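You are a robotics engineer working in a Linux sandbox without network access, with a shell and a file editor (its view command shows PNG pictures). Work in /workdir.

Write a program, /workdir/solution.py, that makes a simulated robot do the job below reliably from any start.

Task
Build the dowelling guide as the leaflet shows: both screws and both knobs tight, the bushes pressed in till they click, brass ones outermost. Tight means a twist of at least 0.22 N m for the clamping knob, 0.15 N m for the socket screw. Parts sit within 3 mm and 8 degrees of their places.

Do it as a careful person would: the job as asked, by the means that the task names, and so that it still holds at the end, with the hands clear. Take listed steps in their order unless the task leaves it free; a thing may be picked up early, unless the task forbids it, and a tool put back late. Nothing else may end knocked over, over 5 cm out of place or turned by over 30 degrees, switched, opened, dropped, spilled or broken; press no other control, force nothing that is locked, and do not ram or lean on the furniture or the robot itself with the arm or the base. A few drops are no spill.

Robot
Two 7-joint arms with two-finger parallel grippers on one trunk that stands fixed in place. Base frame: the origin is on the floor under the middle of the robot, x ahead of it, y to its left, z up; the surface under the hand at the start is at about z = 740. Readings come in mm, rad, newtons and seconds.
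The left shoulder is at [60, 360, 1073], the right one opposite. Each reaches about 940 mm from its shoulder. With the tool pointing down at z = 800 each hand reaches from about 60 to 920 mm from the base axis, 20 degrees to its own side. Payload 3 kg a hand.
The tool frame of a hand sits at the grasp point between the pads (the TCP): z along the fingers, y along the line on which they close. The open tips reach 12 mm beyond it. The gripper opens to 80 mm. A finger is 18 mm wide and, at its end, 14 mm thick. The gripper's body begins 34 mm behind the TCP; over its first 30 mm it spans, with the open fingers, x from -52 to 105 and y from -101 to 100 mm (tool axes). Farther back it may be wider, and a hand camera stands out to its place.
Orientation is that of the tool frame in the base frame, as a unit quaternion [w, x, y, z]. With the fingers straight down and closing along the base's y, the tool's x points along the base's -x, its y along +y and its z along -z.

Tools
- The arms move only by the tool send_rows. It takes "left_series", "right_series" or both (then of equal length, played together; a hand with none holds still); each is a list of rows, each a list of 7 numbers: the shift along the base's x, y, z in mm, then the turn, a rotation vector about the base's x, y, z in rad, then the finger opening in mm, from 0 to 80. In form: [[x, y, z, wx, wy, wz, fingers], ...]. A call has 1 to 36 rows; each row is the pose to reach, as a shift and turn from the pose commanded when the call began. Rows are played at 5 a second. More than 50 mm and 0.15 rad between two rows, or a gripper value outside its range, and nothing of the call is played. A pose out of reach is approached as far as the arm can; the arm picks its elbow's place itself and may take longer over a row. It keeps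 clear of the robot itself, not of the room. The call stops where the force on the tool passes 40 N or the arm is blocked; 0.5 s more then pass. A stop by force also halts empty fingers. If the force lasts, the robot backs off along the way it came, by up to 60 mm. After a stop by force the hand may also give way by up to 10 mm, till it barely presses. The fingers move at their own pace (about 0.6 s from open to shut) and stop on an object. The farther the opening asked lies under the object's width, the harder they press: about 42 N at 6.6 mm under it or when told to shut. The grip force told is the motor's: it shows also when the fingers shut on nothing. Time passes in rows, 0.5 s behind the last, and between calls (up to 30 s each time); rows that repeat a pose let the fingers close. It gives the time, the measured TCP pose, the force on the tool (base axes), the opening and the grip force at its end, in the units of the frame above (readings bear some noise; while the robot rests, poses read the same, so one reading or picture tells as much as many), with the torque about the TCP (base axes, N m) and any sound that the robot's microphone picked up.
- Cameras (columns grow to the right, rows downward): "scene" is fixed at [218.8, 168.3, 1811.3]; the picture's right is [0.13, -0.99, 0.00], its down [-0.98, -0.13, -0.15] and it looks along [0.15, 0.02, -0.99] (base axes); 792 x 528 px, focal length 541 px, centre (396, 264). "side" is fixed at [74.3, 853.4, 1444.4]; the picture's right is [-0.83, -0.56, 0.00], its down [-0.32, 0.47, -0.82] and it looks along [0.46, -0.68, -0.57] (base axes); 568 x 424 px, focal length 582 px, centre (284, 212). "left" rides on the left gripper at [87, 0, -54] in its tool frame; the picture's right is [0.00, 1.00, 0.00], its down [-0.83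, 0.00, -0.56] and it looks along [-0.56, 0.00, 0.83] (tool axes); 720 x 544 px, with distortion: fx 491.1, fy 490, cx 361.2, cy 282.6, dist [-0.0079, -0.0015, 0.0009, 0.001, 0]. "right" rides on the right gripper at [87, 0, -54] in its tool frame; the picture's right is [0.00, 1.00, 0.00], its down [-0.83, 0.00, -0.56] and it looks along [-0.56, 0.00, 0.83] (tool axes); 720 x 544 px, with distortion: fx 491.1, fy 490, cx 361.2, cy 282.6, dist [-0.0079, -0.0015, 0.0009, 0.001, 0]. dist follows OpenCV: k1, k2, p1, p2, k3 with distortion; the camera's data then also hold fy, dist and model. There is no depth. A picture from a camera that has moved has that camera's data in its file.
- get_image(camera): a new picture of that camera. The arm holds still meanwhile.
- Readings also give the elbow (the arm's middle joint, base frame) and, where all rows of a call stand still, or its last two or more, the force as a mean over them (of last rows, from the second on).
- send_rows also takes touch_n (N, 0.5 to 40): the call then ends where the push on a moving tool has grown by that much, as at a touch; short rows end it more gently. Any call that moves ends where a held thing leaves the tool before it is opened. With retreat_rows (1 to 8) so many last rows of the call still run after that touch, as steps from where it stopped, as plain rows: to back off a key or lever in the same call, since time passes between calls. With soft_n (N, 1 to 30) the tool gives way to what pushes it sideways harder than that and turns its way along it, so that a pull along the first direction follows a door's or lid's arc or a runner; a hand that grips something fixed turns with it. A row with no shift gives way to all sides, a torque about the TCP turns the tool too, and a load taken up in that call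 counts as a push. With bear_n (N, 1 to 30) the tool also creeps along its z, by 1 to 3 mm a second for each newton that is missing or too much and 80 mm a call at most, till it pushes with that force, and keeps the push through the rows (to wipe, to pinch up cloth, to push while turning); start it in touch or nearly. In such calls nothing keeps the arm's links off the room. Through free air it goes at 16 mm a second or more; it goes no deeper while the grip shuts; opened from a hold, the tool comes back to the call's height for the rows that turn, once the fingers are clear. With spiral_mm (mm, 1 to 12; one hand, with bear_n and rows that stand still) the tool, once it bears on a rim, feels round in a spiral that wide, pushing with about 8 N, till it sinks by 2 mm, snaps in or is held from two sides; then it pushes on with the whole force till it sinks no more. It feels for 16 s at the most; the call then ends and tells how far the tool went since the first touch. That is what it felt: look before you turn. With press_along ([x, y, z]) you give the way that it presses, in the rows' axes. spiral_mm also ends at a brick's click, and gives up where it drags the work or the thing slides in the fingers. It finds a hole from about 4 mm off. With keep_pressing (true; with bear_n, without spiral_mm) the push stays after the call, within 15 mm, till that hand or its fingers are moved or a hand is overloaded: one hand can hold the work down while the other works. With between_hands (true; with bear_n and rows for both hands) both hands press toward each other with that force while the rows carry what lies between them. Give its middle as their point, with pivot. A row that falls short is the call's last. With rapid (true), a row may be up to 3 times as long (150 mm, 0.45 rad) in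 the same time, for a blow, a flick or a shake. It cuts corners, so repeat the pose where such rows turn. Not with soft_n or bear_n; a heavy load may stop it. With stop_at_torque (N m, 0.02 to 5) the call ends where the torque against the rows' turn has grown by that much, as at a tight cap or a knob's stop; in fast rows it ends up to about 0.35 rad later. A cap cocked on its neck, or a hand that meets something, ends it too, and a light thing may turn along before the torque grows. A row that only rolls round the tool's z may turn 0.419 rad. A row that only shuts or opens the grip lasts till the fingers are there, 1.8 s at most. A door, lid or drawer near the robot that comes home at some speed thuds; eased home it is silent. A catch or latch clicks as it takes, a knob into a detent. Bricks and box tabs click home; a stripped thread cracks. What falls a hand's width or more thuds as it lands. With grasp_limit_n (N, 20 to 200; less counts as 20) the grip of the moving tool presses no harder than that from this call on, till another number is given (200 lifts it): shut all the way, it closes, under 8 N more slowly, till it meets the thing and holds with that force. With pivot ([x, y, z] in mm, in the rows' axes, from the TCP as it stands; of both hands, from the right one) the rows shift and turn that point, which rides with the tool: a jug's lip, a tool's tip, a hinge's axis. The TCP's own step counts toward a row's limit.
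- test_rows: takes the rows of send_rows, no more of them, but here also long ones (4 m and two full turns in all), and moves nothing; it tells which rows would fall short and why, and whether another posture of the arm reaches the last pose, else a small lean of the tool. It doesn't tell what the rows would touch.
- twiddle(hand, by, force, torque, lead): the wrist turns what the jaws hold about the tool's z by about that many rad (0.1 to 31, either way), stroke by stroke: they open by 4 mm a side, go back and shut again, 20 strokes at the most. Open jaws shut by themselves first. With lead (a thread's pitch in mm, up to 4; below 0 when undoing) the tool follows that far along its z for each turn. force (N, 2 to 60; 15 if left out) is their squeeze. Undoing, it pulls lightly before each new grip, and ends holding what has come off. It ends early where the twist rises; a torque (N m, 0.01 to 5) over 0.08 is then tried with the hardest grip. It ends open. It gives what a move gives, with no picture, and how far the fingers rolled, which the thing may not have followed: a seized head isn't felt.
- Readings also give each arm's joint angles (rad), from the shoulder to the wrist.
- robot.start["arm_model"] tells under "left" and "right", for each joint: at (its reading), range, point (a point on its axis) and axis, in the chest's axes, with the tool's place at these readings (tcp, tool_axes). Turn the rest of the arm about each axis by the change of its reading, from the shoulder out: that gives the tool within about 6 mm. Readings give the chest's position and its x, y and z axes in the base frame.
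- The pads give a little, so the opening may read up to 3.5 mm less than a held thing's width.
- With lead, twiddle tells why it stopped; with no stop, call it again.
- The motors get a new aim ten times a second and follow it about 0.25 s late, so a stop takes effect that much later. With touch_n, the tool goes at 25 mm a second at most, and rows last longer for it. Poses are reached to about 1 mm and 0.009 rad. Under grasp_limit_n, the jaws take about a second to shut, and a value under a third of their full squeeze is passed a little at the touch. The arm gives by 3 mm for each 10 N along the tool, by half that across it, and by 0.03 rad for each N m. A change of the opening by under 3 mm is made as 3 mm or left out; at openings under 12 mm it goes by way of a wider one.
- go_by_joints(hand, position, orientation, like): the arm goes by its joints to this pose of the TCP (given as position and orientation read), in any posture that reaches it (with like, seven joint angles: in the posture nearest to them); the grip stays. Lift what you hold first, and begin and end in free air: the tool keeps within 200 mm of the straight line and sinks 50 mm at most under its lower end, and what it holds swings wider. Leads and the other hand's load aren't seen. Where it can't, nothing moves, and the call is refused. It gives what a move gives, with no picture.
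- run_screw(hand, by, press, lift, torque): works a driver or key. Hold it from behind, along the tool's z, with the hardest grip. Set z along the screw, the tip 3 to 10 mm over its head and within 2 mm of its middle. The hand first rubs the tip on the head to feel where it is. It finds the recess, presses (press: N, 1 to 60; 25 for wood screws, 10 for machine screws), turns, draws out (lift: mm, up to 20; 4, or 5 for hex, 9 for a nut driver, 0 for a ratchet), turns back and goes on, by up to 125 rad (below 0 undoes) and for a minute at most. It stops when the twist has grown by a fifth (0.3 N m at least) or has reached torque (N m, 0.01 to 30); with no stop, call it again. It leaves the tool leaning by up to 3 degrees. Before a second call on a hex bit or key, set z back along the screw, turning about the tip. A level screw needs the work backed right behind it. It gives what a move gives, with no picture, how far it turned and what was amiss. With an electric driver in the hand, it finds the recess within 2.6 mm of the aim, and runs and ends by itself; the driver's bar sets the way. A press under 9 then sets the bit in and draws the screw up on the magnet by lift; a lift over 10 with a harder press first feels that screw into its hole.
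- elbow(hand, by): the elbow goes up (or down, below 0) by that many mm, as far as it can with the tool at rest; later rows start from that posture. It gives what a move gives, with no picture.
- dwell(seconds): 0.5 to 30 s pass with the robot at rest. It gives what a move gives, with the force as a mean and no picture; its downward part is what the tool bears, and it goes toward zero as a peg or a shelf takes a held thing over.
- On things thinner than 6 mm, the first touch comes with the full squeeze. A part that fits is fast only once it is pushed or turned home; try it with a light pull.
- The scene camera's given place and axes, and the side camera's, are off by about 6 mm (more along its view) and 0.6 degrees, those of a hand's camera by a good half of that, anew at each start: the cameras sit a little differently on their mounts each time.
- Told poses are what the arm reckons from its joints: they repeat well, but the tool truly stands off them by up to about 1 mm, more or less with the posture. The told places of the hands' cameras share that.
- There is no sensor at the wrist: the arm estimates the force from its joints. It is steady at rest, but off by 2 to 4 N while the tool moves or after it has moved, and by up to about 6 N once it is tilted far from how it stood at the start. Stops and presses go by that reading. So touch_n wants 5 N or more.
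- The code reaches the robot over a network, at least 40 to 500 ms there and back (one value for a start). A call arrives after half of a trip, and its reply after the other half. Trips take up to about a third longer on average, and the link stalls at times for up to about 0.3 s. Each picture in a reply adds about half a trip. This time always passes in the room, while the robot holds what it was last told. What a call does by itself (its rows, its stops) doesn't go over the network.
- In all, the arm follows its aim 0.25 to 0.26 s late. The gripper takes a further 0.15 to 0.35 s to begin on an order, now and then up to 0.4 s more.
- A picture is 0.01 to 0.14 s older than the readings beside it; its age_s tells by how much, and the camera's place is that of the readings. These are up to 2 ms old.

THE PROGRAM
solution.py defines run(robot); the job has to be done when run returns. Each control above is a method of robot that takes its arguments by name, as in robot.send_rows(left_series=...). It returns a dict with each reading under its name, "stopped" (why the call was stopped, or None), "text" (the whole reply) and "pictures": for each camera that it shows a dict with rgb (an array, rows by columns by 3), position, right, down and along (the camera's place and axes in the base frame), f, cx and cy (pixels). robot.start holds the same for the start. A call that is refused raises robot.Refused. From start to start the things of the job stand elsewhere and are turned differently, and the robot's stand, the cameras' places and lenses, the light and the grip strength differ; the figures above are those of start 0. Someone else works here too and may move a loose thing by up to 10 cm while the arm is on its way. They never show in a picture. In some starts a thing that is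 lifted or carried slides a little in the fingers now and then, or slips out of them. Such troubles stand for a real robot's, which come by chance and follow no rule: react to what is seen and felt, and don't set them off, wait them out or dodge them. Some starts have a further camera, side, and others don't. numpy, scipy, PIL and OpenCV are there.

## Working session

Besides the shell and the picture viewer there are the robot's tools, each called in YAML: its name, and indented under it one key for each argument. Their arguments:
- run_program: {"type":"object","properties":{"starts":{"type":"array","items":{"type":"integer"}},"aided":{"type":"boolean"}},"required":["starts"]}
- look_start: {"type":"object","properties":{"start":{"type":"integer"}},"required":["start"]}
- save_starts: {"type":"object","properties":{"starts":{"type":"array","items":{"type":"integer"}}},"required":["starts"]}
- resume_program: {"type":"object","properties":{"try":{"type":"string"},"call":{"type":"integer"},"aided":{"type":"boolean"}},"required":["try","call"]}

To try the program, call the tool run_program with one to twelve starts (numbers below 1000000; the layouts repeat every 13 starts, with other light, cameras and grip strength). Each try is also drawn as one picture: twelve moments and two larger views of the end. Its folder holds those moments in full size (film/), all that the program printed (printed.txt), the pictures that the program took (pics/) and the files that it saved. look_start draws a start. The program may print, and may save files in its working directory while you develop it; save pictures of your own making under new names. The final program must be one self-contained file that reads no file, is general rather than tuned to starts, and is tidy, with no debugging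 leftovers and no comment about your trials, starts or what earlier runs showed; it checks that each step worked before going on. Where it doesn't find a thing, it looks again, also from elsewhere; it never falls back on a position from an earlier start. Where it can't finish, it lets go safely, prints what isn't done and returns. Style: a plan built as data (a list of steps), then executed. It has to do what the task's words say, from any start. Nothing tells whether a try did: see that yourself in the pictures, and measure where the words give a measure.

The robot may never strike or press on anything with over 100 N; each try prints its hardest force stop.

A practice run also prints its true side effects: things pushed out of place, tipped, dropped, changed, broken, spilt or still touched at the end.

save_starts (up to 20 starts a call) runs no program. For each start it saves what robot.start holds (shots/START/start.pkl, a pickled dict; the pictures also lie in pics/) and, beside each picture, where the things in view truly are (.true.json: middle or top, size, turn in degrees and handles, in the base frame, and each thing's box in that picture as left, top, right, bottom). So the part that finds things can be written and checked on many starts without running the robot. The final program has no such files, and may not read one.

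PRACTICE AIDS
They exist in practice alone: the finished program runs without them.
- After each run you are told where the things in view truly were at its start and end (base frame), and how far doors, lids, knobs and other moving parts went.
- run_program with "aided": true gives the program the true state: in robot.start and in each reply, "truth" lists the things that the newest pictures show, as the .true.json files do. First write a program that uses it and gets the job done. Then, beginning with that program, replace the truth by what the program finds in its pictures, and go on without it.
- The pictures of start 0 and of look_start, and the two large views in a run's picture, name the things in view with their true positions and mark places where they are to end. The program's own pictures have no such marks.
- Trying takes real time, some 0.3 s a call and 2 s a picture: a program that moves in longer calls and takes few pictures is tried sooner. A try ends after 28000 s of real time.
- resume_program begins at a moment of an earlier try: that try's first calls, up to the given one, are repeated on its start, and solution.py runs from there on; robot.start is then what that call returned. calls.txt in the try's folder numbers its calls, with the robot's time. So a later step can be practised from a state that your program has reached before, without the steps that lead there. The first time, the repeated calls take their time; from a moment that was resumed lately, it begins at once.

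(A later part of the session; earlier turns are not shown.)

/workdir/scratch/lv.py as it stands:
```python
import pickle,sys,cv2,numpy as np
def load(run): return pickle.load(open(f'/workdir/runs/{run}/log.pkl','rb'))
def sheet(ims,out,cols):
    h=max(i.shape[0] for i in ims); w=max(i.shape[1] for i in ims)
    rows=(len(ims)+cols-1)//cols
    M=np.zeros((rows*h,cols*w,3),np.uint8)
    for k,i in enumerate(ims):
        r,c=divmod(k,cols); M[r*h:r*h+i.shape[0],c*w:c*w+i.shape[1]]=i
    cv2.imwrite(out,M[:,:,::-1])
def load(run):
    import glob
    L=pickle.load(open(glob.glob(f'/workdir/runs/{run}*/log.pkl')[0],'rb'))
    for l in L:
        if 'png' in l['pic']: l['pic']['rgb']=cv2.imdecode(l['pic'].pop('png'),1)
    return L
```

```bash
cd /workdir && cat src/e_kinds.py src/f_world.py
```

```text
# ---------------------------------------------------------------- the things of the job

TABLE = 740.0


@dataclass(frozen=True)
class Paint:
    """A colour as View.tints tells it."""
    red: float
    yellow: float
    spread: float
    darkest: float = -9.0
    brightest: float = 9.0

    def match(self, tints):
        off = np.hypot(tints[..., 0] - self.red, 0.6 * (tints[..., 1] - self.yellow)) / self.spread
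        within = np.minimum(tints[..., 2] - self.darkest, self.brightest - tints[..., 2])
        return np.exp(-0.5 * off ** 2) * np.clip(0.5 + within / 0.5, 0, 1)


@dataclass(frozen=True)
class Spot:
    """What gives a thing away from above: a patch of its colour at a height over the ground, maybe only as a bump."""
    width: float
    length: float
    height: float = 10
    bump: bool = False


@dataclass(frozen=True)
class Grip:
    """A stretch from level low to level high that is `width` wide between two faces `span` long (0: it is round).
    The jaws may close from any of the sides (degrees about the thing's axis), or along the axis if there are
    none, and at any of the slides along the thing's length."""
    width: float
    low: float
    high: float
    sides: tuple = tuple(range(0, 360, 15))
    span: float = 0.0
    slides: tuple = (0,)

    @property
    def thin(self):
        """Too thin for the pads to set it square."""
        return self.high - self.low < 4


@dataclass(frozen=True, eq=False)
class Kind:
    """A shape stands on its origin, its long side along y. `clarity` is the share of its edges that pictures
    usually show. It looks the same after `period` degrees (0: it is round) and, if it `flips`, upside down.
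    On level ground it rests at one of the tilts; it may lean on other things at any tilt up to `steepest`."""
    name: str
    shape: Shape
    clarity: float
    paint: Paint
    spots: list
    count: int = 1
    period: float = 180
    flips: bool = False
    tilts: tuple = (0,)
    steepest: float = 0
    grips: tuple = ()

    @property
    def small(self):
        return self.shape.radius < 40

    @property
    def landmark(self):
        """The point by which it is found."""
        return 101 * Z if self is KEY else self.shape.middle

    def likenesses(self):
        """The turns that leave it looking the same."""
        ends = [Pose()] + [Pose(2 * self.shape.middle, turn(Y, 180))] * self.flips
        return [Pose(R=turn(Z, spin)) @ end for end in ends for spin in np.arange(0, 360, self.period or 15)]


PLY, BIRCH, WOOD = Paint(0, 0, 0.035), Paint(0, 0, 0.08, -0.9), Paint(0.115, 0.105, 0.045)
METAL, CHROME = Paint(-0.085, -0.21, 0.06, -0.9), Paint(-0.09, -0.22, 0.07, -1.2)
CHARCOAL, BLACK = Paint(-0.07, -0.19, 0.08, -1.9, -0.55), Paint(-0.01, -0.07, 0.14, brightest=-0.85)
BLUE, RED, YELLOW = Paint(-0.82, -0.81, 0.3), Paint(0.7, 0.18, 0.2), Paint(0.16, 0.7, 0.17)
ANY_COLOUR = Paint(0, 0, 9)


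def bush(name, bore, paint):
    shape = Shape(1.5, Prism(circle(7), 0, 10, [circle(bore)], 0.8), Prism(circle(9.9), 10, 19.8, [circle(bore)], 0.8))
    return Kind(name, shape, 0.76, paint, [Spot(20, 20, 16)], count=2, period=0, tilts=(0, 180), steepest=180,
                grips=(Grip(19.8, 10.5, 19.3), Grip(14, 0.5, 9.5)))


BOARD = Kind("work board", Shape(8, Prism(oblong(370, 500), 0, 3), Prism(oblong(330, 490), 3, 12)),
             0.8, PLY, [Spot(330, 490)])
BASE = Kind("base", Shape(3, Prism(oblong(92, 216), 0, 23, [circle(4.2, 28, y) for y in (-46, 46)]),
                          Prism(oblong(92, 216), 23, 26, [oblong(23, 141, 28)]),
                          *(Prism(circle(4, -20, y), 26, 72, rounding=1) for y in (-86, 86))),
            0.72, WOOD, [Spot(92, 216, 24)], period=360)
STAND = Kind("stand", Shape(3, Prism(oblong(48, 168), 0, 22, [circle(4.4, 0, -68.5), circle(4.4, 0, -23.5), circle(3.7, 0, 65)])),
             0.75, WOOD, [Spot(48, 168, 24)], period=360)
REST = Kind("washer rest", Shape(3, Prism(oblong(32, 100), 0, 4), Prism(oblong(12, 100), 4, 14)),
            0.65, WOOD, [Spot(32, 100)])
PLATE = Kind("guide plate", Shape(3, Prism(oblong(40, 208), 0, 10, [circle(7.1, 0, y) for y in (-54, -18, 18, 54)]
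                                           + [circle(4.3, 0, y) for y in (-86, 86)])),
             0.85, BLUE, [Spot(40, 208)], steepest=75, grips=(Grip(40, 0, 10, (0, 180), 20, (0, -36, 36)),))
BAR = Kind("stop bar", Shape(3, Prism(oblong(22, 140), 0, 18, [circle(4.4, 0, y) for y in (-46, 46)], 0.4)),
           0.7, METAL, [Spot(22, 140, 16)], flips=True, tilts=(0, 90), steepest=90,
           grips=tuple(Grip(width, 0, 18, sides, 20, tuple(range(-60, 61, 15))) for width, sides in ((22, (0, 180)), (18, ()))))
KEY = Kind("hex key", Shape(2, Prism(circle(3.2, lobes=0.25), 0, 90), Prism(rounded(16, 56, 5.2), 90, 112, rounding=5.2)),
           0.73, RED, [Spot(16, 56, 90), Spot(16, 56)], tilts=(87, 0, 180), steepest=180,
           grips=(Grip(16, 95, 107, (0, 180), 20), Grip(6.4, 55, 85), Grip(22, 90, 112, (), 8, (-17, 17))))
KNOB = Kind("knob", Shape(2, Prism(circle(9.1), 0, 13, [circle(4)], 0.5), Prism(circle(17.7, lobes=2.95), 13, 26, (), 1.5)),
            0.78, CHARCOAL, [Spot(36, 36, 24)], count=2, period=60, tilts=(0, 180), steepest=180,
            grips=(Grip(37.6, 14, 25, tuple(range(30, 360, 60)), 18), Grip(18.2, 0.5, 12.5)))
SCREW = Kind("socket screw", Shape(1.5, Prism(circle(4), 0, 24, (), 2.1), Prism(circle(6.5), 24, 32, [circle(3.2)], 0.5)),
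             0.7, BLACK, [Spot(10, 32, 6)], count=2, period=0, tilts=(84,), steepest=180,
             grips=(Grip(13, 24.5, 31.5), Grip(8, 1, 23), Grip(32, 0, 32, (), 7)))
WASHER = Kind("washer", Shape(1.5, Prism(circle(12), 0, 2, [circle(4.4)], 0.3)),
              0.82, METAL, [Spot(24, 24, 3)], count=2, period=0, flips=True, steepest=90, grips=(Grip(24, 0, 2),))
SPACER = Kind("spacer", Shape(2, Prism(oblong(30, 30), 0, 22, [circle(4.4)], 0.3)),
              0.86, BIRCH, [Spot(33, 33, 22, bump=True)], count=2, period=90, flips=True, steepest=90,
              grips=(Grip(30, 0, 22, (0, 90, 180, 270), 30),))
BRASS, STEEL = bush("brass bush", 4, YELLOW), bush("steel bush", 5, CHROME)
KINDS = (BOARD, BASE, STAND, REST, PLATE, BAR, KEY, KNOB, BRASS, WASHER, STEEL, SCREW, SPACER)


@dataclass(eq=False)
class Thing:
    kind: Kind
    pose: Pose
    seated: bool = False

    @property
    def shape(self):
        return self.kind.shape

    @property
    def middle(self):
        return self.pose(self.shape.middle)


# ---------------------------------------------------------------- the work place

SCAN_FOCAL = 420.0  # px, of the pictures as redrawn for stereo


class Relief:
    """The height of everything on the table, in cells of 1 mm."""
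    CORNER, SIZE = np.array([60, -620]), (860, 1240)

    def __init__(self, heights=None):
        self.heights = np.full(self.SIZE, TABLE, np.float32) if heights is None else heights.copy()
        self.swollen = {0: self.heights}

    @classmethod
    def cells(cls, points):
        return tuple(np.clip(points[..., k] - cls.CORNER[k] + 0.5, 0, cls.SIZE[k] - 1).astype(np.intp) for k in (0, 1))

    @classmethod
    def ground_plan(cls, step=1):
        return lattice(np.arange(0, cls.SIZE[0], step), np.arange(0, cls.SIZE[1], step)) + cls.CORNER.astype(float)

    def add(self, points):
        np.maximum.at(self.heights, self.cells(points), points[:, 2].astype(np.float32))

    def at(self, points, margin=1):
        """The greatest height within the margin of each point."""
        if margin not in self.swollen:
            self.swollen[margin] = cv2.dilate(self.heights, disc(margin))
        return self.swollen[margin][self.cells(points)]

    def gap(self, points, margin):
        return (points[..., 2] - self.at(points, margin)).min(-1)


def disc(radius):
    offsets = np.arange(-int(radius + 0.5), int(radius + 0.5) + 1)
    return (np.linalg.norm(lattice(offsets, offsets), axis=2) <= radius + 0.5).astype(np.uint8)


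def stereo(a, b):
    """Points on the surfaces that two views, side by side, both show."""
    right = unit(b.pose.p - a.pose.p)
    if right @ a.pose.R[:, 0] < 0:
        return stereo(b, a)
    down = unit(np.cross(a.pose.axis, right))
    pixels = lattice(np.arange(a.width), np.arange(a.width))[..., ::-1]
    rays = (pixels - a.width / 2) / SCAN_FOCAL @ (right, down) + np.cross(right, down)
    least, span, textures, seen = 24, 96, [], []
    for view in (a, b):
        points = view.pose.p + 400 * rays
        level = np.log(view.colours(view.project(points)) + 12)
        level = np.pad(level - cv2.GaussianBlur(level, (0, 0), 6), ((0, 0), (least + span, 0), (0, 0)))
        textures.append(np.clip(128 + 400 * level, 0, 255).astype(np.uint8))
        seen.append(view.sees(points, 2))
    matcher = cv2.StereoSGBM_create(least, span, 5, P1=600, P2=2400, disp12MaxDiff=1, uniquenessRatio=12,
                                    speckleWindowSize=120, speckleRange=1, mode=cv2.STEREO_SGBM_MODE_SGBM_3WAY)
    parallax = matcher.compute(*textures)[:, least + span:] / 16
    column = np.round(pixels[..., 0] - parallax).astype(int)
    good = (parallax > least + 1) & seen[0] & (column >= 0) & seen[1][pixels[..., 1], np.clip(column, 0, a.width - 1)]
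    return a.pose.p + rays[good] * (SCAN_FOCAL * np.linalg.norm(b.pose.p - a.pose.p) / parallax[good, None])


def consensus(clouds):
    """The heights on which most of the clouds of points agree, specks left out."""
    layers = np.full((len(clouds), Relief.SIZE[0] // 2, Relief.SIZE[1] // 2), np.nan, np.float32)
    for layer, points in zip(layers, clouds):
        points = points[(points[:, 2] > TABLE - 12) & (points[:, 2] < TABLE + 330)]
        np.fmax.at(layer, tuple(cell // 2 for cell in Relief.cells(points)), points[:, 2].astype(np.float32))
    middle = np.maximum(np.isfinite(layers).sum(0) - 1, 0) // 2
    heights = np.nan_to_num(np.take_along_axis(np.sort(layers, 0), middle[None], 0)[0], nan=TABLE)
    return cv2.morphologyEx(cv2.medianBlur(heights, 3), cv2.MORPH_OPEN, disc(2)).repeat(2, 0).repeat(2, 1)


def leaning_sheets(points):
    """The heights of the flat sheets that stand leaning away from the robot, such as the leaflets."""
    plan, random, heights = Relief.ground_plan(), np.random.default_rng(0), Relief().heights
    left = points[points[:, 2] > TABLE + 50][::10]
    while len(left) > 2000:
        corners = left[random.integers(len(left), size=(400, 3))]
        normals = unit(np.cross(corners[:, 1] - corners[:, 0], corners[:, 2] - corners[:, 0]))
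        on = max((np.abs((left - p) @ n) < 3 for p, n in zip(corners[:, 0], normals) if abs(n[0]) > 0.75 and n[0] * n[2] < -0.25),
                 key=np.sum, default=np.zeros(1))
        if on.sum() < 2000:
            break
        middle, normal = left[on].mean(0), np.linalg.eigh(np.cov(left[on].T))[1][:, 0]
        density = ndimage.uniform_filter(np.bincount(Relief.cells(left[on])[1], minlength=Relief.SIZE[1]) * 1.0, 30)
        stretches = ndimage.label(density > 0.2 * density.max())[0]
        span = ndimage.binary_dilation(stretches == stretches[density.argmax()], iterations=8)
        heights = np.maximum(heights, span * np.minimum(middle[2] - (plan - middle[:2]) @ normal[:2] / normal[2], TABLE + 330))
        left = left[~span[Relief.cells(left)[1]]]
    return heights.astype(np.float32)


class World:
    """The things of the job as last seen, and the clutter round them."""

    def __init__(self):
        self.things, self.lost = [], []
        self.clutter = Relief().heights

    def all(self, kind):
        return [thing for thing in self.things if thing.kind is kind]

    def the(self, kind):
        return self.all(kind)[0]

    def loose(self, kind):
        return [thing for thing in self.all(kind) if not thing.seated]

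    def missing(self):
        return [kind for kind in KINDS if len(self.all(kind)) < kind.count]

    def placed(self):
        """What is seated has no known place while the base is lost."""
        return [thing for thing in self.things if self.all(BASE) or not thing.seated]

    def beside(self, thing=None):
        """The things that may hide this one."""
        return [other for other in self.placed() if other is not thing and other.kind is not BOARD
                and not (other.seated and thing and thing.kind is BASE)]

    def looks(self, kind):
        """The kind as it now looks: the base with all that is seated on it."""
        riders = [thing for thing in self.things if thing.seated]
        if kind is not BASE or not riders:
            return kind
        local = next(thing for thing in self.things + self.lost if thing.kind is BASE).pose.inv()
        prisms = [prism.placed(local @ thing.pose) for thing in riders for prism in thing.shape.prisms]
        return replace(BASE, shape=Shape(3, *BASE.shape.prisms, *prisms), clarity=0.7, paint=ANY_COLOUR,
                       spots=[Spot(92, 216, 24, bump=True)])

    def relief(self, *without):
        relief = Relief(self.clutter)
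        for thing in self.placed():
            if thing not in without:
                relief.add(thing.pose(thing.shape.skin))
        return relief

    def ground(self):
        """The relief of all that a loose part may rest on."""
        return self.relief(*(thing for thing in self.things if thing.kind.grips and not thing.seated))

    def vacant(self, kind, pose):
        points = pose(kind.shape.sample) + 2 * Z
        return all(other.shape.contains(other.pose.inv()(points)).mean() < 0.2
                   and np.linalg.norm(other.middle - pose(kind.shape.middle)) > 7 for other in self.beside())

    def lose(self, thing):
        self.things.remove(thing)
        self.lost.append(thing)

    def add(self, kind, pose):
        thing = next((thing for thing in self.lost if thing.kind is kind), Thing(kind, pose))
        self.lost = [other for other in self.lost if other is not thing]
        self.update(thing, pose)
        self.things.append(thing)

    def update(self, thing, pose):
        """What is seated goes with the base."""
        if thing.kind is BASE:
            for rider in self.things:
                if rider.seated:
                    rider.pose = pose @ thing.pose.inv() @ rider.pose
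        thing.pose = pose
```

```bash
cd /workdir && cat src/g_find.py src/d_fit.py; cat scratch/dev.py; cat scratch/mk.sh scratch/g.sh
```

```text
# ---------------------------------------------------------------- finding things

SURE, LIKELY = 0.8, 0.65        # merits: to find a thing, to see a known one again
FAIR, DOUBTFUL = 0.48, 0.3      # to see a large one just where it was, to look closer


def merit(kind, pose, views, others):
    """How well edges and colour bear out that the thing is there: about 1 if it is."""
    points, matches = pose(kind.shape.sample), []
    for view in views:
        showing = ~kind.shape.hides(kind.shape.sample, pose.inv()(view.pose.p)) & shown(points, view, others)
        if showing.any():
            matches.extend(kind.paint.match(view.tints(points[showing])))
    return agreement(kind.shape, pose, views, others) / kind.clarity * min(1, sum(matches) / (0.35 * len(matches) + 1))


def facing(views, point, most=4):
    """Some of the views that show the point, from directions as different as can be."""
    left = sorted((view for view in views if view.sees(point[None], 20)[0]), key=lambda view: view.depth(point))
    chosen = left[:1]
    while len(chosen) < min(most, len(left)):
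        chosen.append(max(left, key=lambda view: min(angle(view.pose.p - point, other.pose.p - point) for other in chosen)))
    return chosen


def attitudes(kind, yaw, leaning):
    """The ways that a thing may be turned, on level ground or leaning. A long one is known to lie at about the yaw."""
    step, leaning = min(15.0, 230 / kind.shape.radius), leaning and kind.steepest
    for tilt in np.arange(0, kind.steepest + 1, 15) if leaning else kind.tilts:
        if kind.small:
            yaws = np.linspace(0, 360, 1 + int(360 / step * np.sin(np.radians(tilt))), endpoint=False)
            pitches, spins = [0], np.arange(0, kind.period or 1, step)
        else:
            yaws = [yaw + flip + off for flip in (0, 180) for off in np.arange(-5, 5.1, step)]
            pitches, spins = np.arange(-28, 29, 7) if leaning else [0], [0]
        for way, pitch, spin in product(yaws, pitches, spins):
            yield turn(Z, way) @ turn(X, pitch) @ turn(Y, tilt) @ turn(Z, spin)


def likeliest(finds):
    return max(finds, key=lambda find: find[0], default=(0.0, None))


def settle(kind, pose, views, ground, others):
    """Fit a thing to the views, flat on the ground if that does about as well. Tells the merit and the pose."""
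    lean = 12 if kind.small else 2 if kind.grips else 0.01
    pose = fit(kind.shape, pose, views, (3, 3, 2 if kind.grips else 0.01, lean, lean, 10), (6, 4, 3, 2), others)
    worth = merit(kind, pose, views, others)
    if kind.grips and min(pose.tilt, 180 - pose.tilt) < 12 and worth > DOUBTFUL:
        flat = pose.turned(swing(pose.axis, Z * np.sign(pose.axis[2])), pose(kind.shape.middle))
        drop = ground.gap(flat(kind.shape.sample), 1)
        if abs(drop) < 5:
            flat = fit(kind.shape, flat.shifted(-drop * Z), views, (2, 2, 0.01, 0.01, 0.01, 5), (5, 3, 2), others)
            if (flat_worth := merit(kind, flat, views, others)) > worth - 0.07:
                return flat_worth + 0.02, flat
    return worth, pose


def search(kind, place, yaw, leaning, views, ground, others):
    """The best pose, and its merit, for a thing whose spot lies within about 10 mm of the place."""
    shape = kind.shape
    views = facing(views, place)
    if len(views) < 2:
        return 0.0, None
    ticks = np.linspace(-1, 1, 7) * (max(25, shape.radius) if kind.grips else 25)
    around = ground.at(place + lattice(ticks, ticks, [0]))
    if kind.small:
        levels = np.arange(around.min(), around.max() + 1.6, 3)[:12]
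    else:
        levels = np.unique(around.round())[:8] if kind.grips else [np.median(around)]
    shifts = lattice(np.arange(-10, 11, 2), np.arange(-10, 11, 2), np.subtract(levels, levels[0])).reshape(-1, 3)
    anchor = kind.landmark
    maps, guesses = [EdgeMap(view, place, shape.radius + np.linalg.norm(anchor - shape.middle) + 20) for view in views], []
    for R in attitudes(kind, yaw, leaning):
        pose = Pose((*(place - R @ anchor)[:2], levels[0] - (shape.sample @ R[2]).min()), R)
        total, count = np.zeros(len(shifts)), 10
        for view, edges in zip(views, maps):
            _, pixels, normals = outline(shape, pose, view)
            total += edges.total(pixels, normals, view.project(pose(anchor) + shifts) - view.project(pose(anchor)))
            count += len(pixels)
        guesses.append((total.max() / count, pose.shifted(shifts[total.argmax()])))
    return likeliest(settle(kind, pose, views, ground, others) for _, pose in sorted(guesses, key=lambda guess: -guess[0])[:3])


def peaks(share, weight, width, length, most):
    """Where a map (cells of 2 mm) shows a patch of this size: how clearly, the cell, and the patch's yaw."""
    border = 4 + 0.1 * width
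    ticks = np.arange(-int(np.hypot(width, length) / 4 + border), int(np.hypot(width, length) / 4 + border) + 1) * 2.0
    yaws, responses = np.arange(0, 180, max(4, 400 // length) if length > width else 180), []
    for yaw in yaws:
        x, y = np.moveaxis(np.abs(lattice(ticks, ticks) @ turn(Z, yaw)[:2, :2]), -1, 0)
        outside = np.maximum(x - width / 2, y - length / 2) if length > width else np.hypot(x, y) - width / 2
        core, ring = outside <= 0, (outside > 2) * (outside <= 2 + border) * np.where(x < width / 2, length / width, 1)
        responses.append(cv2.filter2D(share.astype(np.float32), -1, core / core.sum() - ring / ring.sum()))
    best, found = np.max(responses, 0) * weight, []
    while len(found) < most and best.max() > 0.08:
        cell = np.unravel_index(best.argmax(), best.shape)
        found.append((best[cell], cell, yaws[np.argmax([response[cell] for response in responses])]))
        cv2.circle(best, cell[::-1], int(4 + length / 5), 0, -1)
    return found


class Survey:
    """Brings the world up to date from pairs of views that cover the work place."""

    def __init__(self, world, centre, pairs):
        self.world, self.centre, self.views = world, centre, [view for pair in pairs for view in pair]
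        self.plan = Relief.ground_plan(2)
        clouds = [stereo(*pair) for pair in pairs]
        self.scan, points = consensus(clouds), np.vstack(clouds)
        self.sheets = leaning_sheets(points[np.abs(Relief(self.scan).at(points, 0) - points[:, 2]) < 12])

    def run(self):
        """Keep what is still there, and search for the rest. Tells the doubtful finds, likeliest first."""
        world = self.world
        world.clutter = self.sheets
        for thing in list(world.things):
            if not thing.seated and not self.shows(thing):
                world.lose(thing)
        for kind in world.missing():
            self.find(kind, False)
        doubts = [doubt for kind in world.missing() for doubt in self.find(kind, True)]
        self.mark_clutter()
        return [Thing(kind, pose) for _, kind, pose in sorted(doubts, key=lambda doubt: -doubt[0])]

    def shows(self, thing):
        """Whether a thing is where it was, or as good as."""
        kind, views, others = self.world.looks(thing.kind), facing(self.views, thing.middle), self.world.beside(thing)
        if not views or merit(kind, thing.pose, views, others) > SURE:
            return bool(views)
        worth, pose = settle(kind, thing.pose, views, self.world.ground(), others)
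        if worth > (SURE if kind.grips else LIKELY):
            self.world.update(thing, pose)
        return thing.pose is pose

    def mark_clutter(self):
        """Clutter is what the scan shows beyond the known things and the fringes that stereo gives them."""
        self.world.clutter = self.sheets
        known = self.world.relief().heights
        blobs = ndimage.label(self.scan > cv2.dilate(known, disc(6)) + 9)[0]
        real = np.unique(blobs[self.scan > cv2.dilate(known, disc(24)) + 9])
        self.world.clutter = np.maximum(self.sheets, self.scan * np.isin(blobs, real))

    def painted(self, paint, surface, where):
        """For these cells of the surface: the share of the views that show the colour there."""
        points, total, count = np.dstack([self.plan, surface])[where], np.zeros(where.sum()), np.full(where.sum(), 0.3)
        for view in self.views:
            seen = np.flatnonzero(view.sees(points))
            for part in np.array_split(seen, 1 + len(seen) // 30000) if len(seen) else ():
                total[part] += paint.match(view.tints(points[part]))
            count[seen] += 1
        share = np.zeros(where.shape)
        share[where] = total / count
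        return share

    def hints(self, kind, spot, ground, thorough):
        """Places and yaws where the thing may be: patches of its colour, and bumps that nothing explains."""
        floor, tops = ground.at(self.plan), self.world.relief().at(self.plan, 3)
        off = np.abs(self.plan - self.centre[:2])
        near = (off < (340, 420)).all(-1) & (self.sheets[::2, ::2] <= TABLE)
        weight = near * (tops < floor + 8) * np.where((off < (240, 280)).all(-1), 1, 0.6)
        bumps = np.clip((self.scan[::2, ::2] - tops - 3) / 10, 0, 1)
        share = self.painted(kind.paint, floor + spot.height, near)
        found = peaks(share * (bumps if spot.bump else 1), weight, spot.width, spot.length, kind.count + 3)
        if thorough and kind.small:
            found[1:1] = peaks(bumps * (0.3 + share), weight, 1.3 * kind.shape.radius, 1.3 * kind.shape.radius, 3)
        places = [(self.centre, 0)] * (kind is BOARD)
        for _, cell, yaw in found:
            if all(np.linalg.norm(self.plan[cell] - place[:2]) > 7 for place, _ in places):
                places.append((np.r_[self.plan[cell], floor[cell] + spot.height], yaw))
        return places

    def find(self, kind, thorough):
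        """Add the things of a kind that are clearly seen. Tells the doubtful finds with their merits."""
        world, ground, looks, doubts = self.world, self.world.ground(), self.world.looks(kind), []
        for place, yaw in (hint for spot in looks.spots for hint in self.hints(looks, spot, ground, thorough)):
            worth, pose = search(looks, place, yaw, thorough, self.views, ground, world.beside())
            if worth > SURE and world.vacant(kind, pose):
                world.add(kind, pose)
            elif worth > DOUBTFUL:
                doubts.append((worth, kind, pose))
            if kind not in world.missing():
                return []
        return doubts


# ---------------------------------------------------------------- fitting shapes to pictures

def shown(points, view, others):
    """Which points the view shows, past the other things."""
    keep = view.sees(points)
    for other in others:
        local = other.pose.inv()
        keep[keep] = ~other.shape.screens(local(points[keep]), local(view.pose.p))
    return keep


def outline(shape, pose, view, others=()):
    """The shape's edge points that the view shows: their places, pixels and normals in the picture."""
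    points, tangents = shape.edges(pose.inv()(view.pose.p))
    points, tangents = pose(points), tangents @ pose.R.T
    pixels = view.project(points)
    ahead = view.project(points + tangents) - pixels
    keep = shown(points, view, others) & (np.linalg.norm(ahead, axis=1) * view.depth(points) > 0.25 * view.focal[0])
    return points[keep], pixels[keep], unit(ahead[keep])[:, ::-1] * (1, -1)


def fit(shape, pose, views, slack, reaches=(4, 3, 2, 2), others=(), axes=np.eye(3), calibrate=False):
    """Draw the shape onto the pictures' edges. `slack` tells how far the pose may be off: mm along and degrees
    about the given axes. With `calibrate`, the mount of the views' camera is fitted as well."""
    start = pose
    stiffness = 1 / np.r_[slack[:3], np.radians(slack[3:]), [4] * 3, [0.01] * 3] ** 2
    for reach in reaches:
        middle = pose(shape.middle)
        rows, offsets, weights = [np.zeros((0, 12))], [[]], [[]]
        for view in views:
            points, pixels, normals = outline(shape, pose, view, others)
            if len(points) < 8:
                continue
            offset, contrast = view.edges_near(pixels, normals, reach)
            local = (points - view.pose.p) @ view.pose.R
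            slope = normals * view.focal / local[:, 2:]
            slope = np.column_stack([slope, -(slope * local[:, :2]).sum(1) / local[:, 2]])
            pull = slope @ view.pose.R.T
            rows.append(np.hstack([pull @ axes, np.cross(points - middle, pull) @ axes, -slope, -np.cross(local, slope)]))
            offsets.append(offset)
            weights.append(np.minimum(contrast / 0.3, 1) ** 2 * min(1, 60 / len(points)))
        size = 12 if calibrate else 6
        rows, offsets, weights = np.vstack(rows)[:, :size], np.concatenate(offsets), np.concatenate(weights)
        moved = np.r_[(middle - start(shape.middle)) @ axes, rotvec(pose.R @ start.R.T) @ axes, views[0].mount]
        step = np.zeros(size)
        for scale in (reach, reach / 2, reach / 4, reach / 5):
            trusted = rows.T * weights / (1 + ((offsets - rows @ step) / scale) ** 2)
            step = np.linalg.solve(trusted @ rows + np.diag(stiffness[:size]),
                                   trusted @ offsets - (stiffness * moved)[:size])
        pose = pose.turned(rot(axes @ step[3:6]), middle).shifted(axes @ step[:3])
        if calibrate:
            for view in views:
                view.remount(moved[6:] + step[6:])
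    return pose


def agreement(shape, pose, views, others=()):
    """The share of the shape's edges that the pictures bear out, from 0 to 1. Edges of all directions count alike."""
    marks, counts = np.zeros(4), np.full(4, 1e-3)
    for view in views:
        points, pixels, normals = outline(shape, pose, view, others)
        if len(points) >= 8:
            tolerance = max(1.0, 0.25 * view.focal[0] / view.depth(points).mean())
            offset, contrast = view.edges_near(pixels, normals, 2 * tolerance)
            direction = np.round(np.arctan2(normals[:, 1], normals[:, 0]) * 4 / np.pi).astype(int) % 4
            marks += np.bincount(direction, np.minimum(contrast / 0.3, 1) * np.exp(-0.5 * (offset / tolerance) ** 2), 4)
            counts += np.bincount(direction, minlength=4)
    return float(np.average((marks / counts) ** 0.5, weights=np.minimum(counts, counts.sum() / 10)) ** 2)


# ---- development helpers
import pickle, time, traceback, builtins
np.set_printoptions(suppress=True, linewidth=200, precision=1)
cv2.setNumThreads(1)
_F=open('trace.txt','w')
def note(*a):
    builtins.print(*a,file=_F); _F.flush()
class Enough(BaseException): pass
TROUBLES=5; LIMIT=2400; _NT=[0]
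def print(*a):
    builtins.print(*a); note('PRINT',*a)
    _NT[0]+=1
    if _NT[0]>=TROUBLES: raise Enough()
NAMES={'work board':'board','base':'guide base','stand':'stand','washer rest':'rest','guide plate':'blue','stop bar':'stop bar','hex key':'hex key','knob':'knob','socket screw':'socket screw','washer':'wide washer','brass bush':'brass','steel bush':'steel','spacer':'spacer'}
class Spy:
    def __init__(s, robot):
        s.t0=time.time(); s.r=robot; s.start=robot.start; s.Refused=robot.Refused; s.st=dict(robot.start); s.truth=robot.start.get('truth'); s.n=0; s.cell=None; s.tag=''; s.pics=open('log.pkl','wb'); s.np=0
    def __getattr__(s,name):
        f=getattr(s.r,name)
        def g(**kw):
            if time.time()-s.t0>LIMIT: raise Enough()
            r=f(**kw); s.n+=1
            if r.get('truth') is not None: s.truth=r['truth']
            if name=='get_image':
                pic=dict(r['pictures'][kw['camera']]); pic['png']=cv2.imencode('.jpg',pic.pop('rgb'),[1,97,cv2.IMWRITE_JPEG_SAMPLING_FACTOR,cv2.IMWRITE_JPEG_SAMPLING_FACTOR_444])[1]
                h=s.cell.hands[kw['camera']=='right']
                fr=[x.name for x in traceback.extract_stack()[-4:-3]]
                pickle.dump(dict(n=s.n,tag=fr[0],cam=kw['camera'],pic=pic,truth=r.get('truth'),cal=(h.mount,h.bias,h.white),world=dump(s.cell),st={k:v for k,v in s.st.items() if k not in('pictures','text','truth','arm_model')}),s.pics); s.pics.flush()
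                note(f'   #{s.n} pic {s.np} {kw["camera"]} {fr[0]}'); s.np+=1
                return r
            if name=='test_rows':
                if 'fall short' in r['text']: note(f"   #{s.n} test",r['text'][:200])
                return r
            extra=[l[:260] for l in r['text'].split('\n') if not l.startswith(('t:','left_','right_','chest','stops so far','left joints','right joints'))]
            s.st.update(r)
            hs=[kw['hand']] if 'hand' in kw else [h for h in('left','right') if h+'_series' in kw] or ['left','right']
            o={k:(round(v,2) if isinstance(v,float) else v) for k,v in kw.items() if not k.endswith('_series') and k not in('hand','position','orientation','like') and v!=200}
            for h in hs[:1]:
                note(f"   #{s.n} {r['t']} {name[:4]} {h[0]} {len(kw.get(h+'_series',[]))} {o or ''} p{r[h+'_position']} F{r[h+'_force']} T{r[h+'_torque'][2]} w{r[h+'_grip_width']}",extra or '')
            return r
        return g
    def err(s,th):
        c=[t for t in s.truth or [] if NAMES[th.kind.name] in t['name']]
        if not c: return ''
        t=min(c,key=lambda t:np.linalg.norm(t['centre']-th.middle)); return f"err{th.middle-t['centre']} yaw {t['yaw']} tilt {t['tilt']}"
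def dump(cell):
    return [(t.kind.name,t.pose.p,t.pose.R,t.seated,[h.name for h in cell.hands if h.load is t]) for t in cell.world.things]
def say(th): return f"{th.kind.name} {th.middle} yaw {th.pose.yaw:.1f} tilt {th.pose.tilt:.1f} {SPY.err(th)}"
_merit=merit; MERITS=[]
def merit(*a):
    m=_merit(*a); MERITS.append(round(float(m),2)); return m
def _wrap(name,tell):
    f=getattr(Cell,name)
    def g(self,*a,**k):
        t=time.process_time(); n=len(MERITS); pre=a[0].middle if a and isinstance(a[0],Thing) else None
        try: r=f(self,*a,**k)
        except Trouble: note(name,'RAISED',MERITS[n:][-6:]); raise
        note(name,tell(self,r,*a),'' if pre is None else f'moved {a[0].middle-pre}',MERITS[n:][-6:] or '',f'cpu {time.process_time()-t:.1f}'); return r
    setattr(Cell,name,g)
def _mv(m): return f"cost {m.cost:.1f} {m.hand.name} p{m.tool.p} lean {180-m.tool.tilt:.0f} yaw {m.hand.yaw(m.tool):.0f} held{m.held.p} psi {180-m.held.tilt:.0f} w {m.width} o {m.opening}" if m.tool else 'NONE'
_wrap('refit',lambda c,r,th,*a:f'{r} {say(th)}')
_wrap('inspect',lambda c,r,th,*a:f'{r} {say(th)}')
_wrap('refit_load',lambda c,r,h,*v:f'{say(h.load)} grasp {h.grasp(h.load.shape.middle)} rot {angle(h.grasp.axis,-Z):.1f}')
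_wrap('plan_pick',lambda c,r,*a:_mv(r))
_wrap('plan_put',lambda c,r,*a:_mv(r))
_wrap('hand_over',lambda c,r,g,t:_mv(t))
_wrap('set_aside',lambda c,r,*a:'')
_wrap('plan_drag',lambda c,r,*a:r and f'{r[0].name} {r[1].p} lean {180-r[1].tilt:.0f} shift {r[2]}')
_wrap('calibrate',lambda c,r:[(h.mount[:3],np.degrees(h.mount[3:]),h.bias,h.white.round(2).tolist()) for h in c.hands])
_wrap('survey',lambda c,r,*a:'\n      '.join(['']+[say(t) for t in c.world.things]))
_tl=thread_left
def thread_left(cell,hand,seat):
    n=len(MERITS)
    try: r=_tl(cell,hand,seat)
    except Trouble: note('thread_left RAISED',MERITS[n:][-6:]); raise
    note(f'thread_left {r:.2f}',say(occupant(cell,seat)),MERITS[n:][-4:]); return r
def save_state(cell,done):
    pickle.dump(dict(done=done,n=SPY.n,world=dump(cell),clutter=cell.world.clutter[::1].astype(np.float16),centre=cell.centre,surveys=cell.surveys,key=getattr(cell,'key_seat',None) and cell.key_seat.yaw,
        hands=[(h.mount,h.bias,h.white,h.opening,h.load_width,None if h.load is None else (h.grasp.p,h.grasp.R)) for h in cell.hands]),open(f'state{done}.pkl','wb'))
def load_state(cell,path):
    S=pickle.load(open(path,'rb')); KN={k.name:k for k in KINDS}
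    cell.world.clutter=S['clutter'].astype(np.float32); cell.centre=S['centre']; cell.surveys=S['surveys']; cell.key_seat=Seat(KEY,STAND,(0,65,2),20,lean=3,yaw=S['key'])
    for h,(h.mount,h.bias,h.white,h.opening,h.load_width,g) in zip(cell.hands,S['hands']): h.grasp=g and Pose(*g)
    for n,p,R,seated,held in S['world']:
        cell.world.things.append(Thing(KN[n],Pose(p,R),seated))
        for h in cell.hands:
            if h.name in held: h.load=cell.world.things[-1]
    SPY.n=S['n']; return S['done']
RESUME=None; UNTIL=99; SKIP=()
_attempt=attempt; _run=run
def run(robot):
    global SPY,attempt
    T0=time.time(); SPY=Spy(robot); first=0
    if RESUME:
        SPY.start=dict(robot.start); SPY.start.update(robot.dwell(seconds=0.5)); SPY.start.setdefault('arm_model',{'left':{'point':[[60,360,0]]},'right':{'point':[[60,-360,0]]}}); SPY.st.update(SPY.start)
    init=Cell.__init__
    def init2(self,r):
        nonlocal first
        init(self,r); SPY.cell=self
        if RESUME: first=load_state(self,RESUME); SPY.n+=1
    Cell.__init__=init2; count=[0]
    def attempt(cell,title,*a):
        k=count[0]; count[0]+=1
        if k<first or k>=UNTIL or k in SKIP: return True
        note(f'STEP {k} {title} call {SPY.n} t {SPY.st["t"]} real {time.time()-T0:.0f}')
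        if k: save_state(cell,k)
        r=_attempt(cell,title,*a)
        if k+1==UNTIL: save_state(cell,k+1)
        return r
    try: _run(SPY)
    except Enough: note('ENOUGH')
    except Exception: builtins.print(traceback.format_exc()[-1500:]); note(traceback.format_exc())
    builtins.print(f'last step {count[0]-1 if count[0]<len(PLAN) else min(UNTIL,len(PLAN))} calls {SPY.n} sim {SPY.st["t"]} real {time.time()-T0:.0f} cpu {time.process_time():.0f}')
def drops(*kinds):
    """development: replace the plan by drop tests"""
    def test(kind,n):
        state={}
        def action(cell):
            seat=cell.key_seat if kind is KEY else Seat(BAR,BASE,(28,0,23),3) if kind is BAR else Seat(PLATE,BASE,(-20,0,48),14) if kind is PLATE else Seat(kind,BASE,(-20,86,60),8)
            if kind is KEY and 'd' in state and filled(cell,seat): return note('FILLED')
            hand=cell.fetch(seat)
            if 'd' not in state:
                state['d']=1; rng=np.random.default_rng(int(abs(cell.centre[1])*100)+n)
                if not (kind is KEY and n%2):
                    p=cell.world.the(BASE).pose((rng.uniform(-80,80),rng.uniform(-140,140),0))
                    hand.go(*cell.route(hand,Pose((*p[:2],800),turn(Z,rng.uniform(-30,30))@hand.pose.R))[:2])
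                note('DROP',say(hand.load)); hand.load=None; hand.fingers(hand.width+10); raise Trouble('test drop')
            if kind is KEY: put(cell,seat)
            else: cell.set_aside(hand)
            note('RECOVERED')
        return (f'drop {kind.name}',action)
    PLAN[1:-1]=[test(k,n) for n,k in enumerate(kinds)]
#!/bin/bash
# usage: mk.sh ['python line']   (development build)
cd /workdir; cat src/*.py scratch/dev.py > solution.py; echo -e "$1" >> solution.py; python3 -m py_compile solution.py
#!/bin/bash
# usage: g.sh run fromstep tostep kindregex [maxlines]  (summary lines of some steps)
awk -v a=$2 -v b=$3 '/^STEP/{n=$2} n>=a && n<=b' /workdir/runs/$1*/trace.txt | grep -E "^(STEP|plan_|inspect|refit_load|PRINT|set_aside|hand_over|DROP|RECOV|FILLED)|^refit (True|False) ($4)|^      ($4)|heard|limit at" | /workdir/scratch/f.sh ${6:-170} | head -${5:-60}
```

```bash
cd /workdir && cat scratch/v2.py scratch/x4.py scratch/x5.py; head -30 scratch/w5.py; ls runs | tail -12; grep -nE "^(STEP|PRINT|DROP|RECOV|survey|inspect)|^      (stand|hex)" runs/035_start102/trace.txt | cut -c1-200 | tail -30
```

```text
import sys,glob,time,pickle; sys.path.insert(0,'/workdir/scratch')
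from lv import sheet
import cv2; cv2.setNumThreads(1)
for f in sorted(glob.glob('/workdir/src/[a-z]_*.py')): exec(compile(open(f).read(),f,'exec'))
from types import SimpleNamespace as NS
np.set_printoptions(suppress=True,linewidth=200,precision=2)
KN={k.name:k for k in KINDS}
NAMES={'work board':'board','base':'guide base','stand':'stand','washer rest':'rest','guide plate':'blue','stop bar':'stop bar','hex key':'hex key','knob':'knob','socket screw':'socket screw','washer':'wide washer','brass bush':'brass','steel bush':'steel','spacer':'spacer'}
def draw(v,shape,pose,s=3,pad=15,size=None,others=()):
    P,uv,_=outline(shape,pose,v,others)
    if len(P)<2: return np.zeros((10,10,3),np.uint8)
    lo=np.maximum(uv.min(0).astype(int)-pad,0); hi=np.minimum(uv.max(0).astype(int)+pad,(v.width,v.height))
    if (hi<=lo+2).any(): return np.zeros((10,10,3),np.uint8)
    if size: s=size/max(hi-lo)
    im=cv2.resize(v.rgb[lo[1]:hi[1],lo[0]:hi[0]],None,fx=s,fy=s,interpolation=cv2.INTER_CUBIC)
    for q in ((uv-lo+0.5)*s-0.5): cv2.circle(im,(int(round(q[0]*16)),int(round(q[1]*16))),10,(0,255,0),-1,cv2.LINE_AA,4)
    return im
def rundir(run): return (glob.glob(f'/workdir/runs/{run}') or glob.glob(f'/workdir/runs/{run}*'))[0]
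def load(run):
    f=open(rundir(run)+'/log.pkl','rb'); L=[]
    while True:
        try: L.append(pickle.load(f))
        except Exception: return L
def mkview(l,cal=None):
    pic=dict(l['pic']); pic['rgb']=cv2.imdecode(pic.pop('png'),1); m,b,w=cal or l['cal']
    v=View(pic,NS(width=l['st'][l['cam']+'_grip_width'],mount=m,bias=b,white=w)); v.cam=l['cam']; v.tag=l['tag']; return v
def mkworld(dump,clutter=None):
    w=World(); w.things=[Thing(KN[n],Pose(p,R),s) for n,p,R,s,h in dump]
    if clutter is not None: w.clutter=clutter.astype(np.float32)
    return w
def truths(L):
    T={}
    for l in L:
        for t in l['truth'] or []: T[(t['name'],tuple(np.round(np.array(t['centre'])/8)))]=t
    return list(T.values())
def err(th,T):
    c=[t for t in T if NAMES[th.kind.name] in t['name']]
    if not c: return ''
    t=min(c,key=lambda t:np.linalg.norm(t['centre']-th.middle)); return f"err{(th.middle-t['centre']).round(1)} yaw {t['yaw']} tilt {t['tilt']}"
def say(th,T=()): return f"{th.kind.name:13s} {th.middle.round(1)} yaw {th.pose.yaw:.1f} tilt {th.pose.tilt:.1f} {err(th,T)}"
def mkcell(run,k):
    S=pickle.load(open(f'{rundir(run)}/state{k}.pkl','rb')); st=pickle.load(open('/workdir/shots/0/start.pkl','rb'))
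    cell=Cell(NS(start=st)); cell.world=mkworld(S['world'],S['clutter']); cell.centre=S['centre']; return cell
def save(name,ims,cols=4,size=None):
    h=max(i.shape[0] for i in ims); w=max(i.shape[1] for i in ims); rows=-(-len(ims)//cols)
    out=np.zeros((rows*h,cols*w,3),np.uint8)
    for k,i in enumerate(ims): out[k//cols*h:k//cols*h+i.shape[0],k%cols*w:k%cols*w+i.shape[1]]=i
    if size: out=cv2.resize(out,None,fx=size/out.shape[1],fy=size/out.shape[1],interpolation=cv2.INTER_AREA)
    cv2.imwrite(f'/workdir/scratch/{name}.png',out[...,::-1])
def relimg(h):
    im=cv2.applyColorMap(np.clip((h-740)*3,0,255).astype(np.uint8),cv2.COLORMAP_TURBO)[...,::-1]
    return im[100:800,100:1200][::-1,::-1]
def pairsof(run,k):
    L=load(run); V=[mkview(l) for l in L if l['tag']=='photograph'][16*k:16*k+16]
    return L,list(zip(V[::2],V[1::2]))
exec(open('/workdir/scratch/v2.py').read())
def _mv(m): return f"cost {m.cost:5.1f} {m.hand.name:5s} lean {180-m.tool.tilt:.0f} yaw {m.hand.yaw(m.tool):.0f} held{m.held.p.round(1)} psi {180-m.held.tilt:.0f} w {m.width} o {m.opening}" if m.tool else 'NONE'
run=sys.argv[1]; L,pairs=pairsof(run,int(sys.argv[3])); cell=mkcell(run,int(sys.argv[2])); w=cell.world
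S=pickle.load(open(f'{rundir(run)}/state1.pkl','rb')); seat=Seat(KEY,STAND,(0,65,2),20,lean=3,yaw=S['key'])
t=time.process_time(); s=Survey(w,cell.centre,pairs); d=s.run(); print(time.process_time()-t)
print([k.name for k in w.missing()]); print(*[say(x) for x in w.all(KEY)+d],sep='\n')
for x in w.all(KEY):
    t=time.process_time(); print(_mv(cell.plan_pick(x,seat)),time.process_time()-t)
    if p:=cell.plan_drag(x): h,tool,sh=p; print('     drag',h.name,tool.p.round(),f'lean {180-tool.tilt:.0f} yaw {h.yaw(tool):.0f}',sh.round())
exec(open('/workdir/scratch/v2.py').read())
for run,ks in (('035_start101',(46,63)),('035_start103',(280,297)),('035_start105',(133,150))):
    L=load(run)
    for k in ks:
        l=L[k]; v=mkview(l); w=mkworld(l['world']); th=min(w.all(WASHER),key=lambda t:np.linalg.norm(t.middle-v.tool.p)); o=w.beside(th)
        pose=fit(WASHER.shape,th.pose,[v],(3,3,.01,.01,.01,5),(10,6,4,3,2),o)
        pts=pose(WASHER.shape.sample); sh=~WASHER.shape.hides(WASHER.shape.sample,pose.inv()(v.pose.p))&shown(pts,v,o); t=v.tints(pts[sh])
        print(run,k,round(agreement(WASHER.shape,pose,[v],o)/WASHER.clarity,2),round(WASHER.paint.match(t).mean(),2),np.median(t,0),pose.p-th.pose.p)
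import re,glob,sys,collections,numpy as np
D=collections.defaultdict(list)
for f in sorted(sum((glob.glob(f'/workdir/runs/{p}*/trace.txt') for p in sys.argv[1:]),[])):
    tag=''
    for l in open(f):
        if ' pic ' in l: tag=l.split()[-1]; pic=l.split()[2]
        m=re.match(r'(refit|inspect) (True|False) ([a-z ]+) \[',l) or re.match(r'(thread_left|refit_load)( [-0-9.]+)? ([a-z ]+) \[',l)
        if m:
            ms=re.findall(r'\[([-0-9., ]+)\] ?(?:cpu.*)?$',l.strip())
            if not ms or ',' not in ms[-1] and len(ms[-1].split())>1: continue
            try: v=max(map(float,ms[-1].split(',')))
            except ValueError: continue
            D[m[1],tag,m[3]].append((v,f.split('/')[-2][-6:].replace('tart','')+':'+pic))
for k in sorted(D):
    v=sorted(D[k]); 
    if v[0][0]<0.8 and k[0]!='thread_left': print(k,len(v),'med',np.median([x[0] for x in v]).round(2),[f'{a} {b}' for a,b in v[:4]])
034_start100
034_start95
034_start96
034_start97
034_start98
034_start99
035_start101
035_start102
035_start103
035_start104
035_start105
035_start106
1:STEP 0 find the base and the parts call 0 t 0.0 real 0
59:survey 
62:      stand [ 516.4 -125.3  763. ] yaw -90.0 tilt 0.0 
66:      hex key [ 582.4 -125.4  809.4] yaw 0.1 tilt 0.2 
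79:STEP 1 drop washer call 57 t 74.7 real 110
92:DROP washer [459.2 199.5 862. ] yaw 15.4 tilt 2.5 err[ 0.2 -0.5  0. ] yaw -76.0 tilt 0
94:PRINT drop washer: test drop
128:survey 
131:      stand [ 516.4 -125.3  763. ] yaw -90.0 tilt 0.0 
135:      hex key [ 582.4 -125.4  809.4] yaw 0.1 tilt 0.2 
168:RECOVERED
169:STEP 2 drop hex key call 119 t 175.0 real 249
182:DROP hex key [ 582.8 -124.2  859.7] yaw 0.2 tilt 0.3 err[-0.2  0.8 -0.3] yaw -90.0 tilt 0
184:PRINT drop hex key: test drop
219:survey 
222:      stand [ 516.4 -125.3  763. ] yaw -90.0 tilt 0.0 
238:      hex key [ 586.4 -125.3  810. ] yaw 0.3 tilt 4.7   [1.0, 0.84, 0.92, 1.16, 1.18, 1.17] cpu 4.6
240:STEP 3 drop hex key call 164 t 229.0 real 307
249:inspect True hex key [ 586.3 -125.3  809.7] yaw 0.1 tilt 4.7 err[ 0.3 -0.3 -0.3] yaw -90.0 tilt 5 moved [-0.1 -0.  -0.4] [1.25] cpu 0.5
262:DROP hex key [466.1  77.5 908.3] yaw 15.4 tilt 4.9 err[ 0.1 -0.5  0.3] yaw -75.0 tilt 5
264:PRINT drop hex key: test drop
305:inspect False stand [355.   49.2 763. ] yaw -76.6 tilt 0.0  moved [0. 0. 0.] [0.23, 0.23, 0.21, 0.23, 0.23, 0.21] cpu 1.7
306:survey 
324:      hex key [445.2  75.9 843.8] yaw -165.3 tilt 18.9 err[ 0.2  0.9 -1.2] yaw -76.0 tilt 19  [0.23, 0.23, 0.21, 0.23, 0.23, 0.21] cpu 19.7
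```

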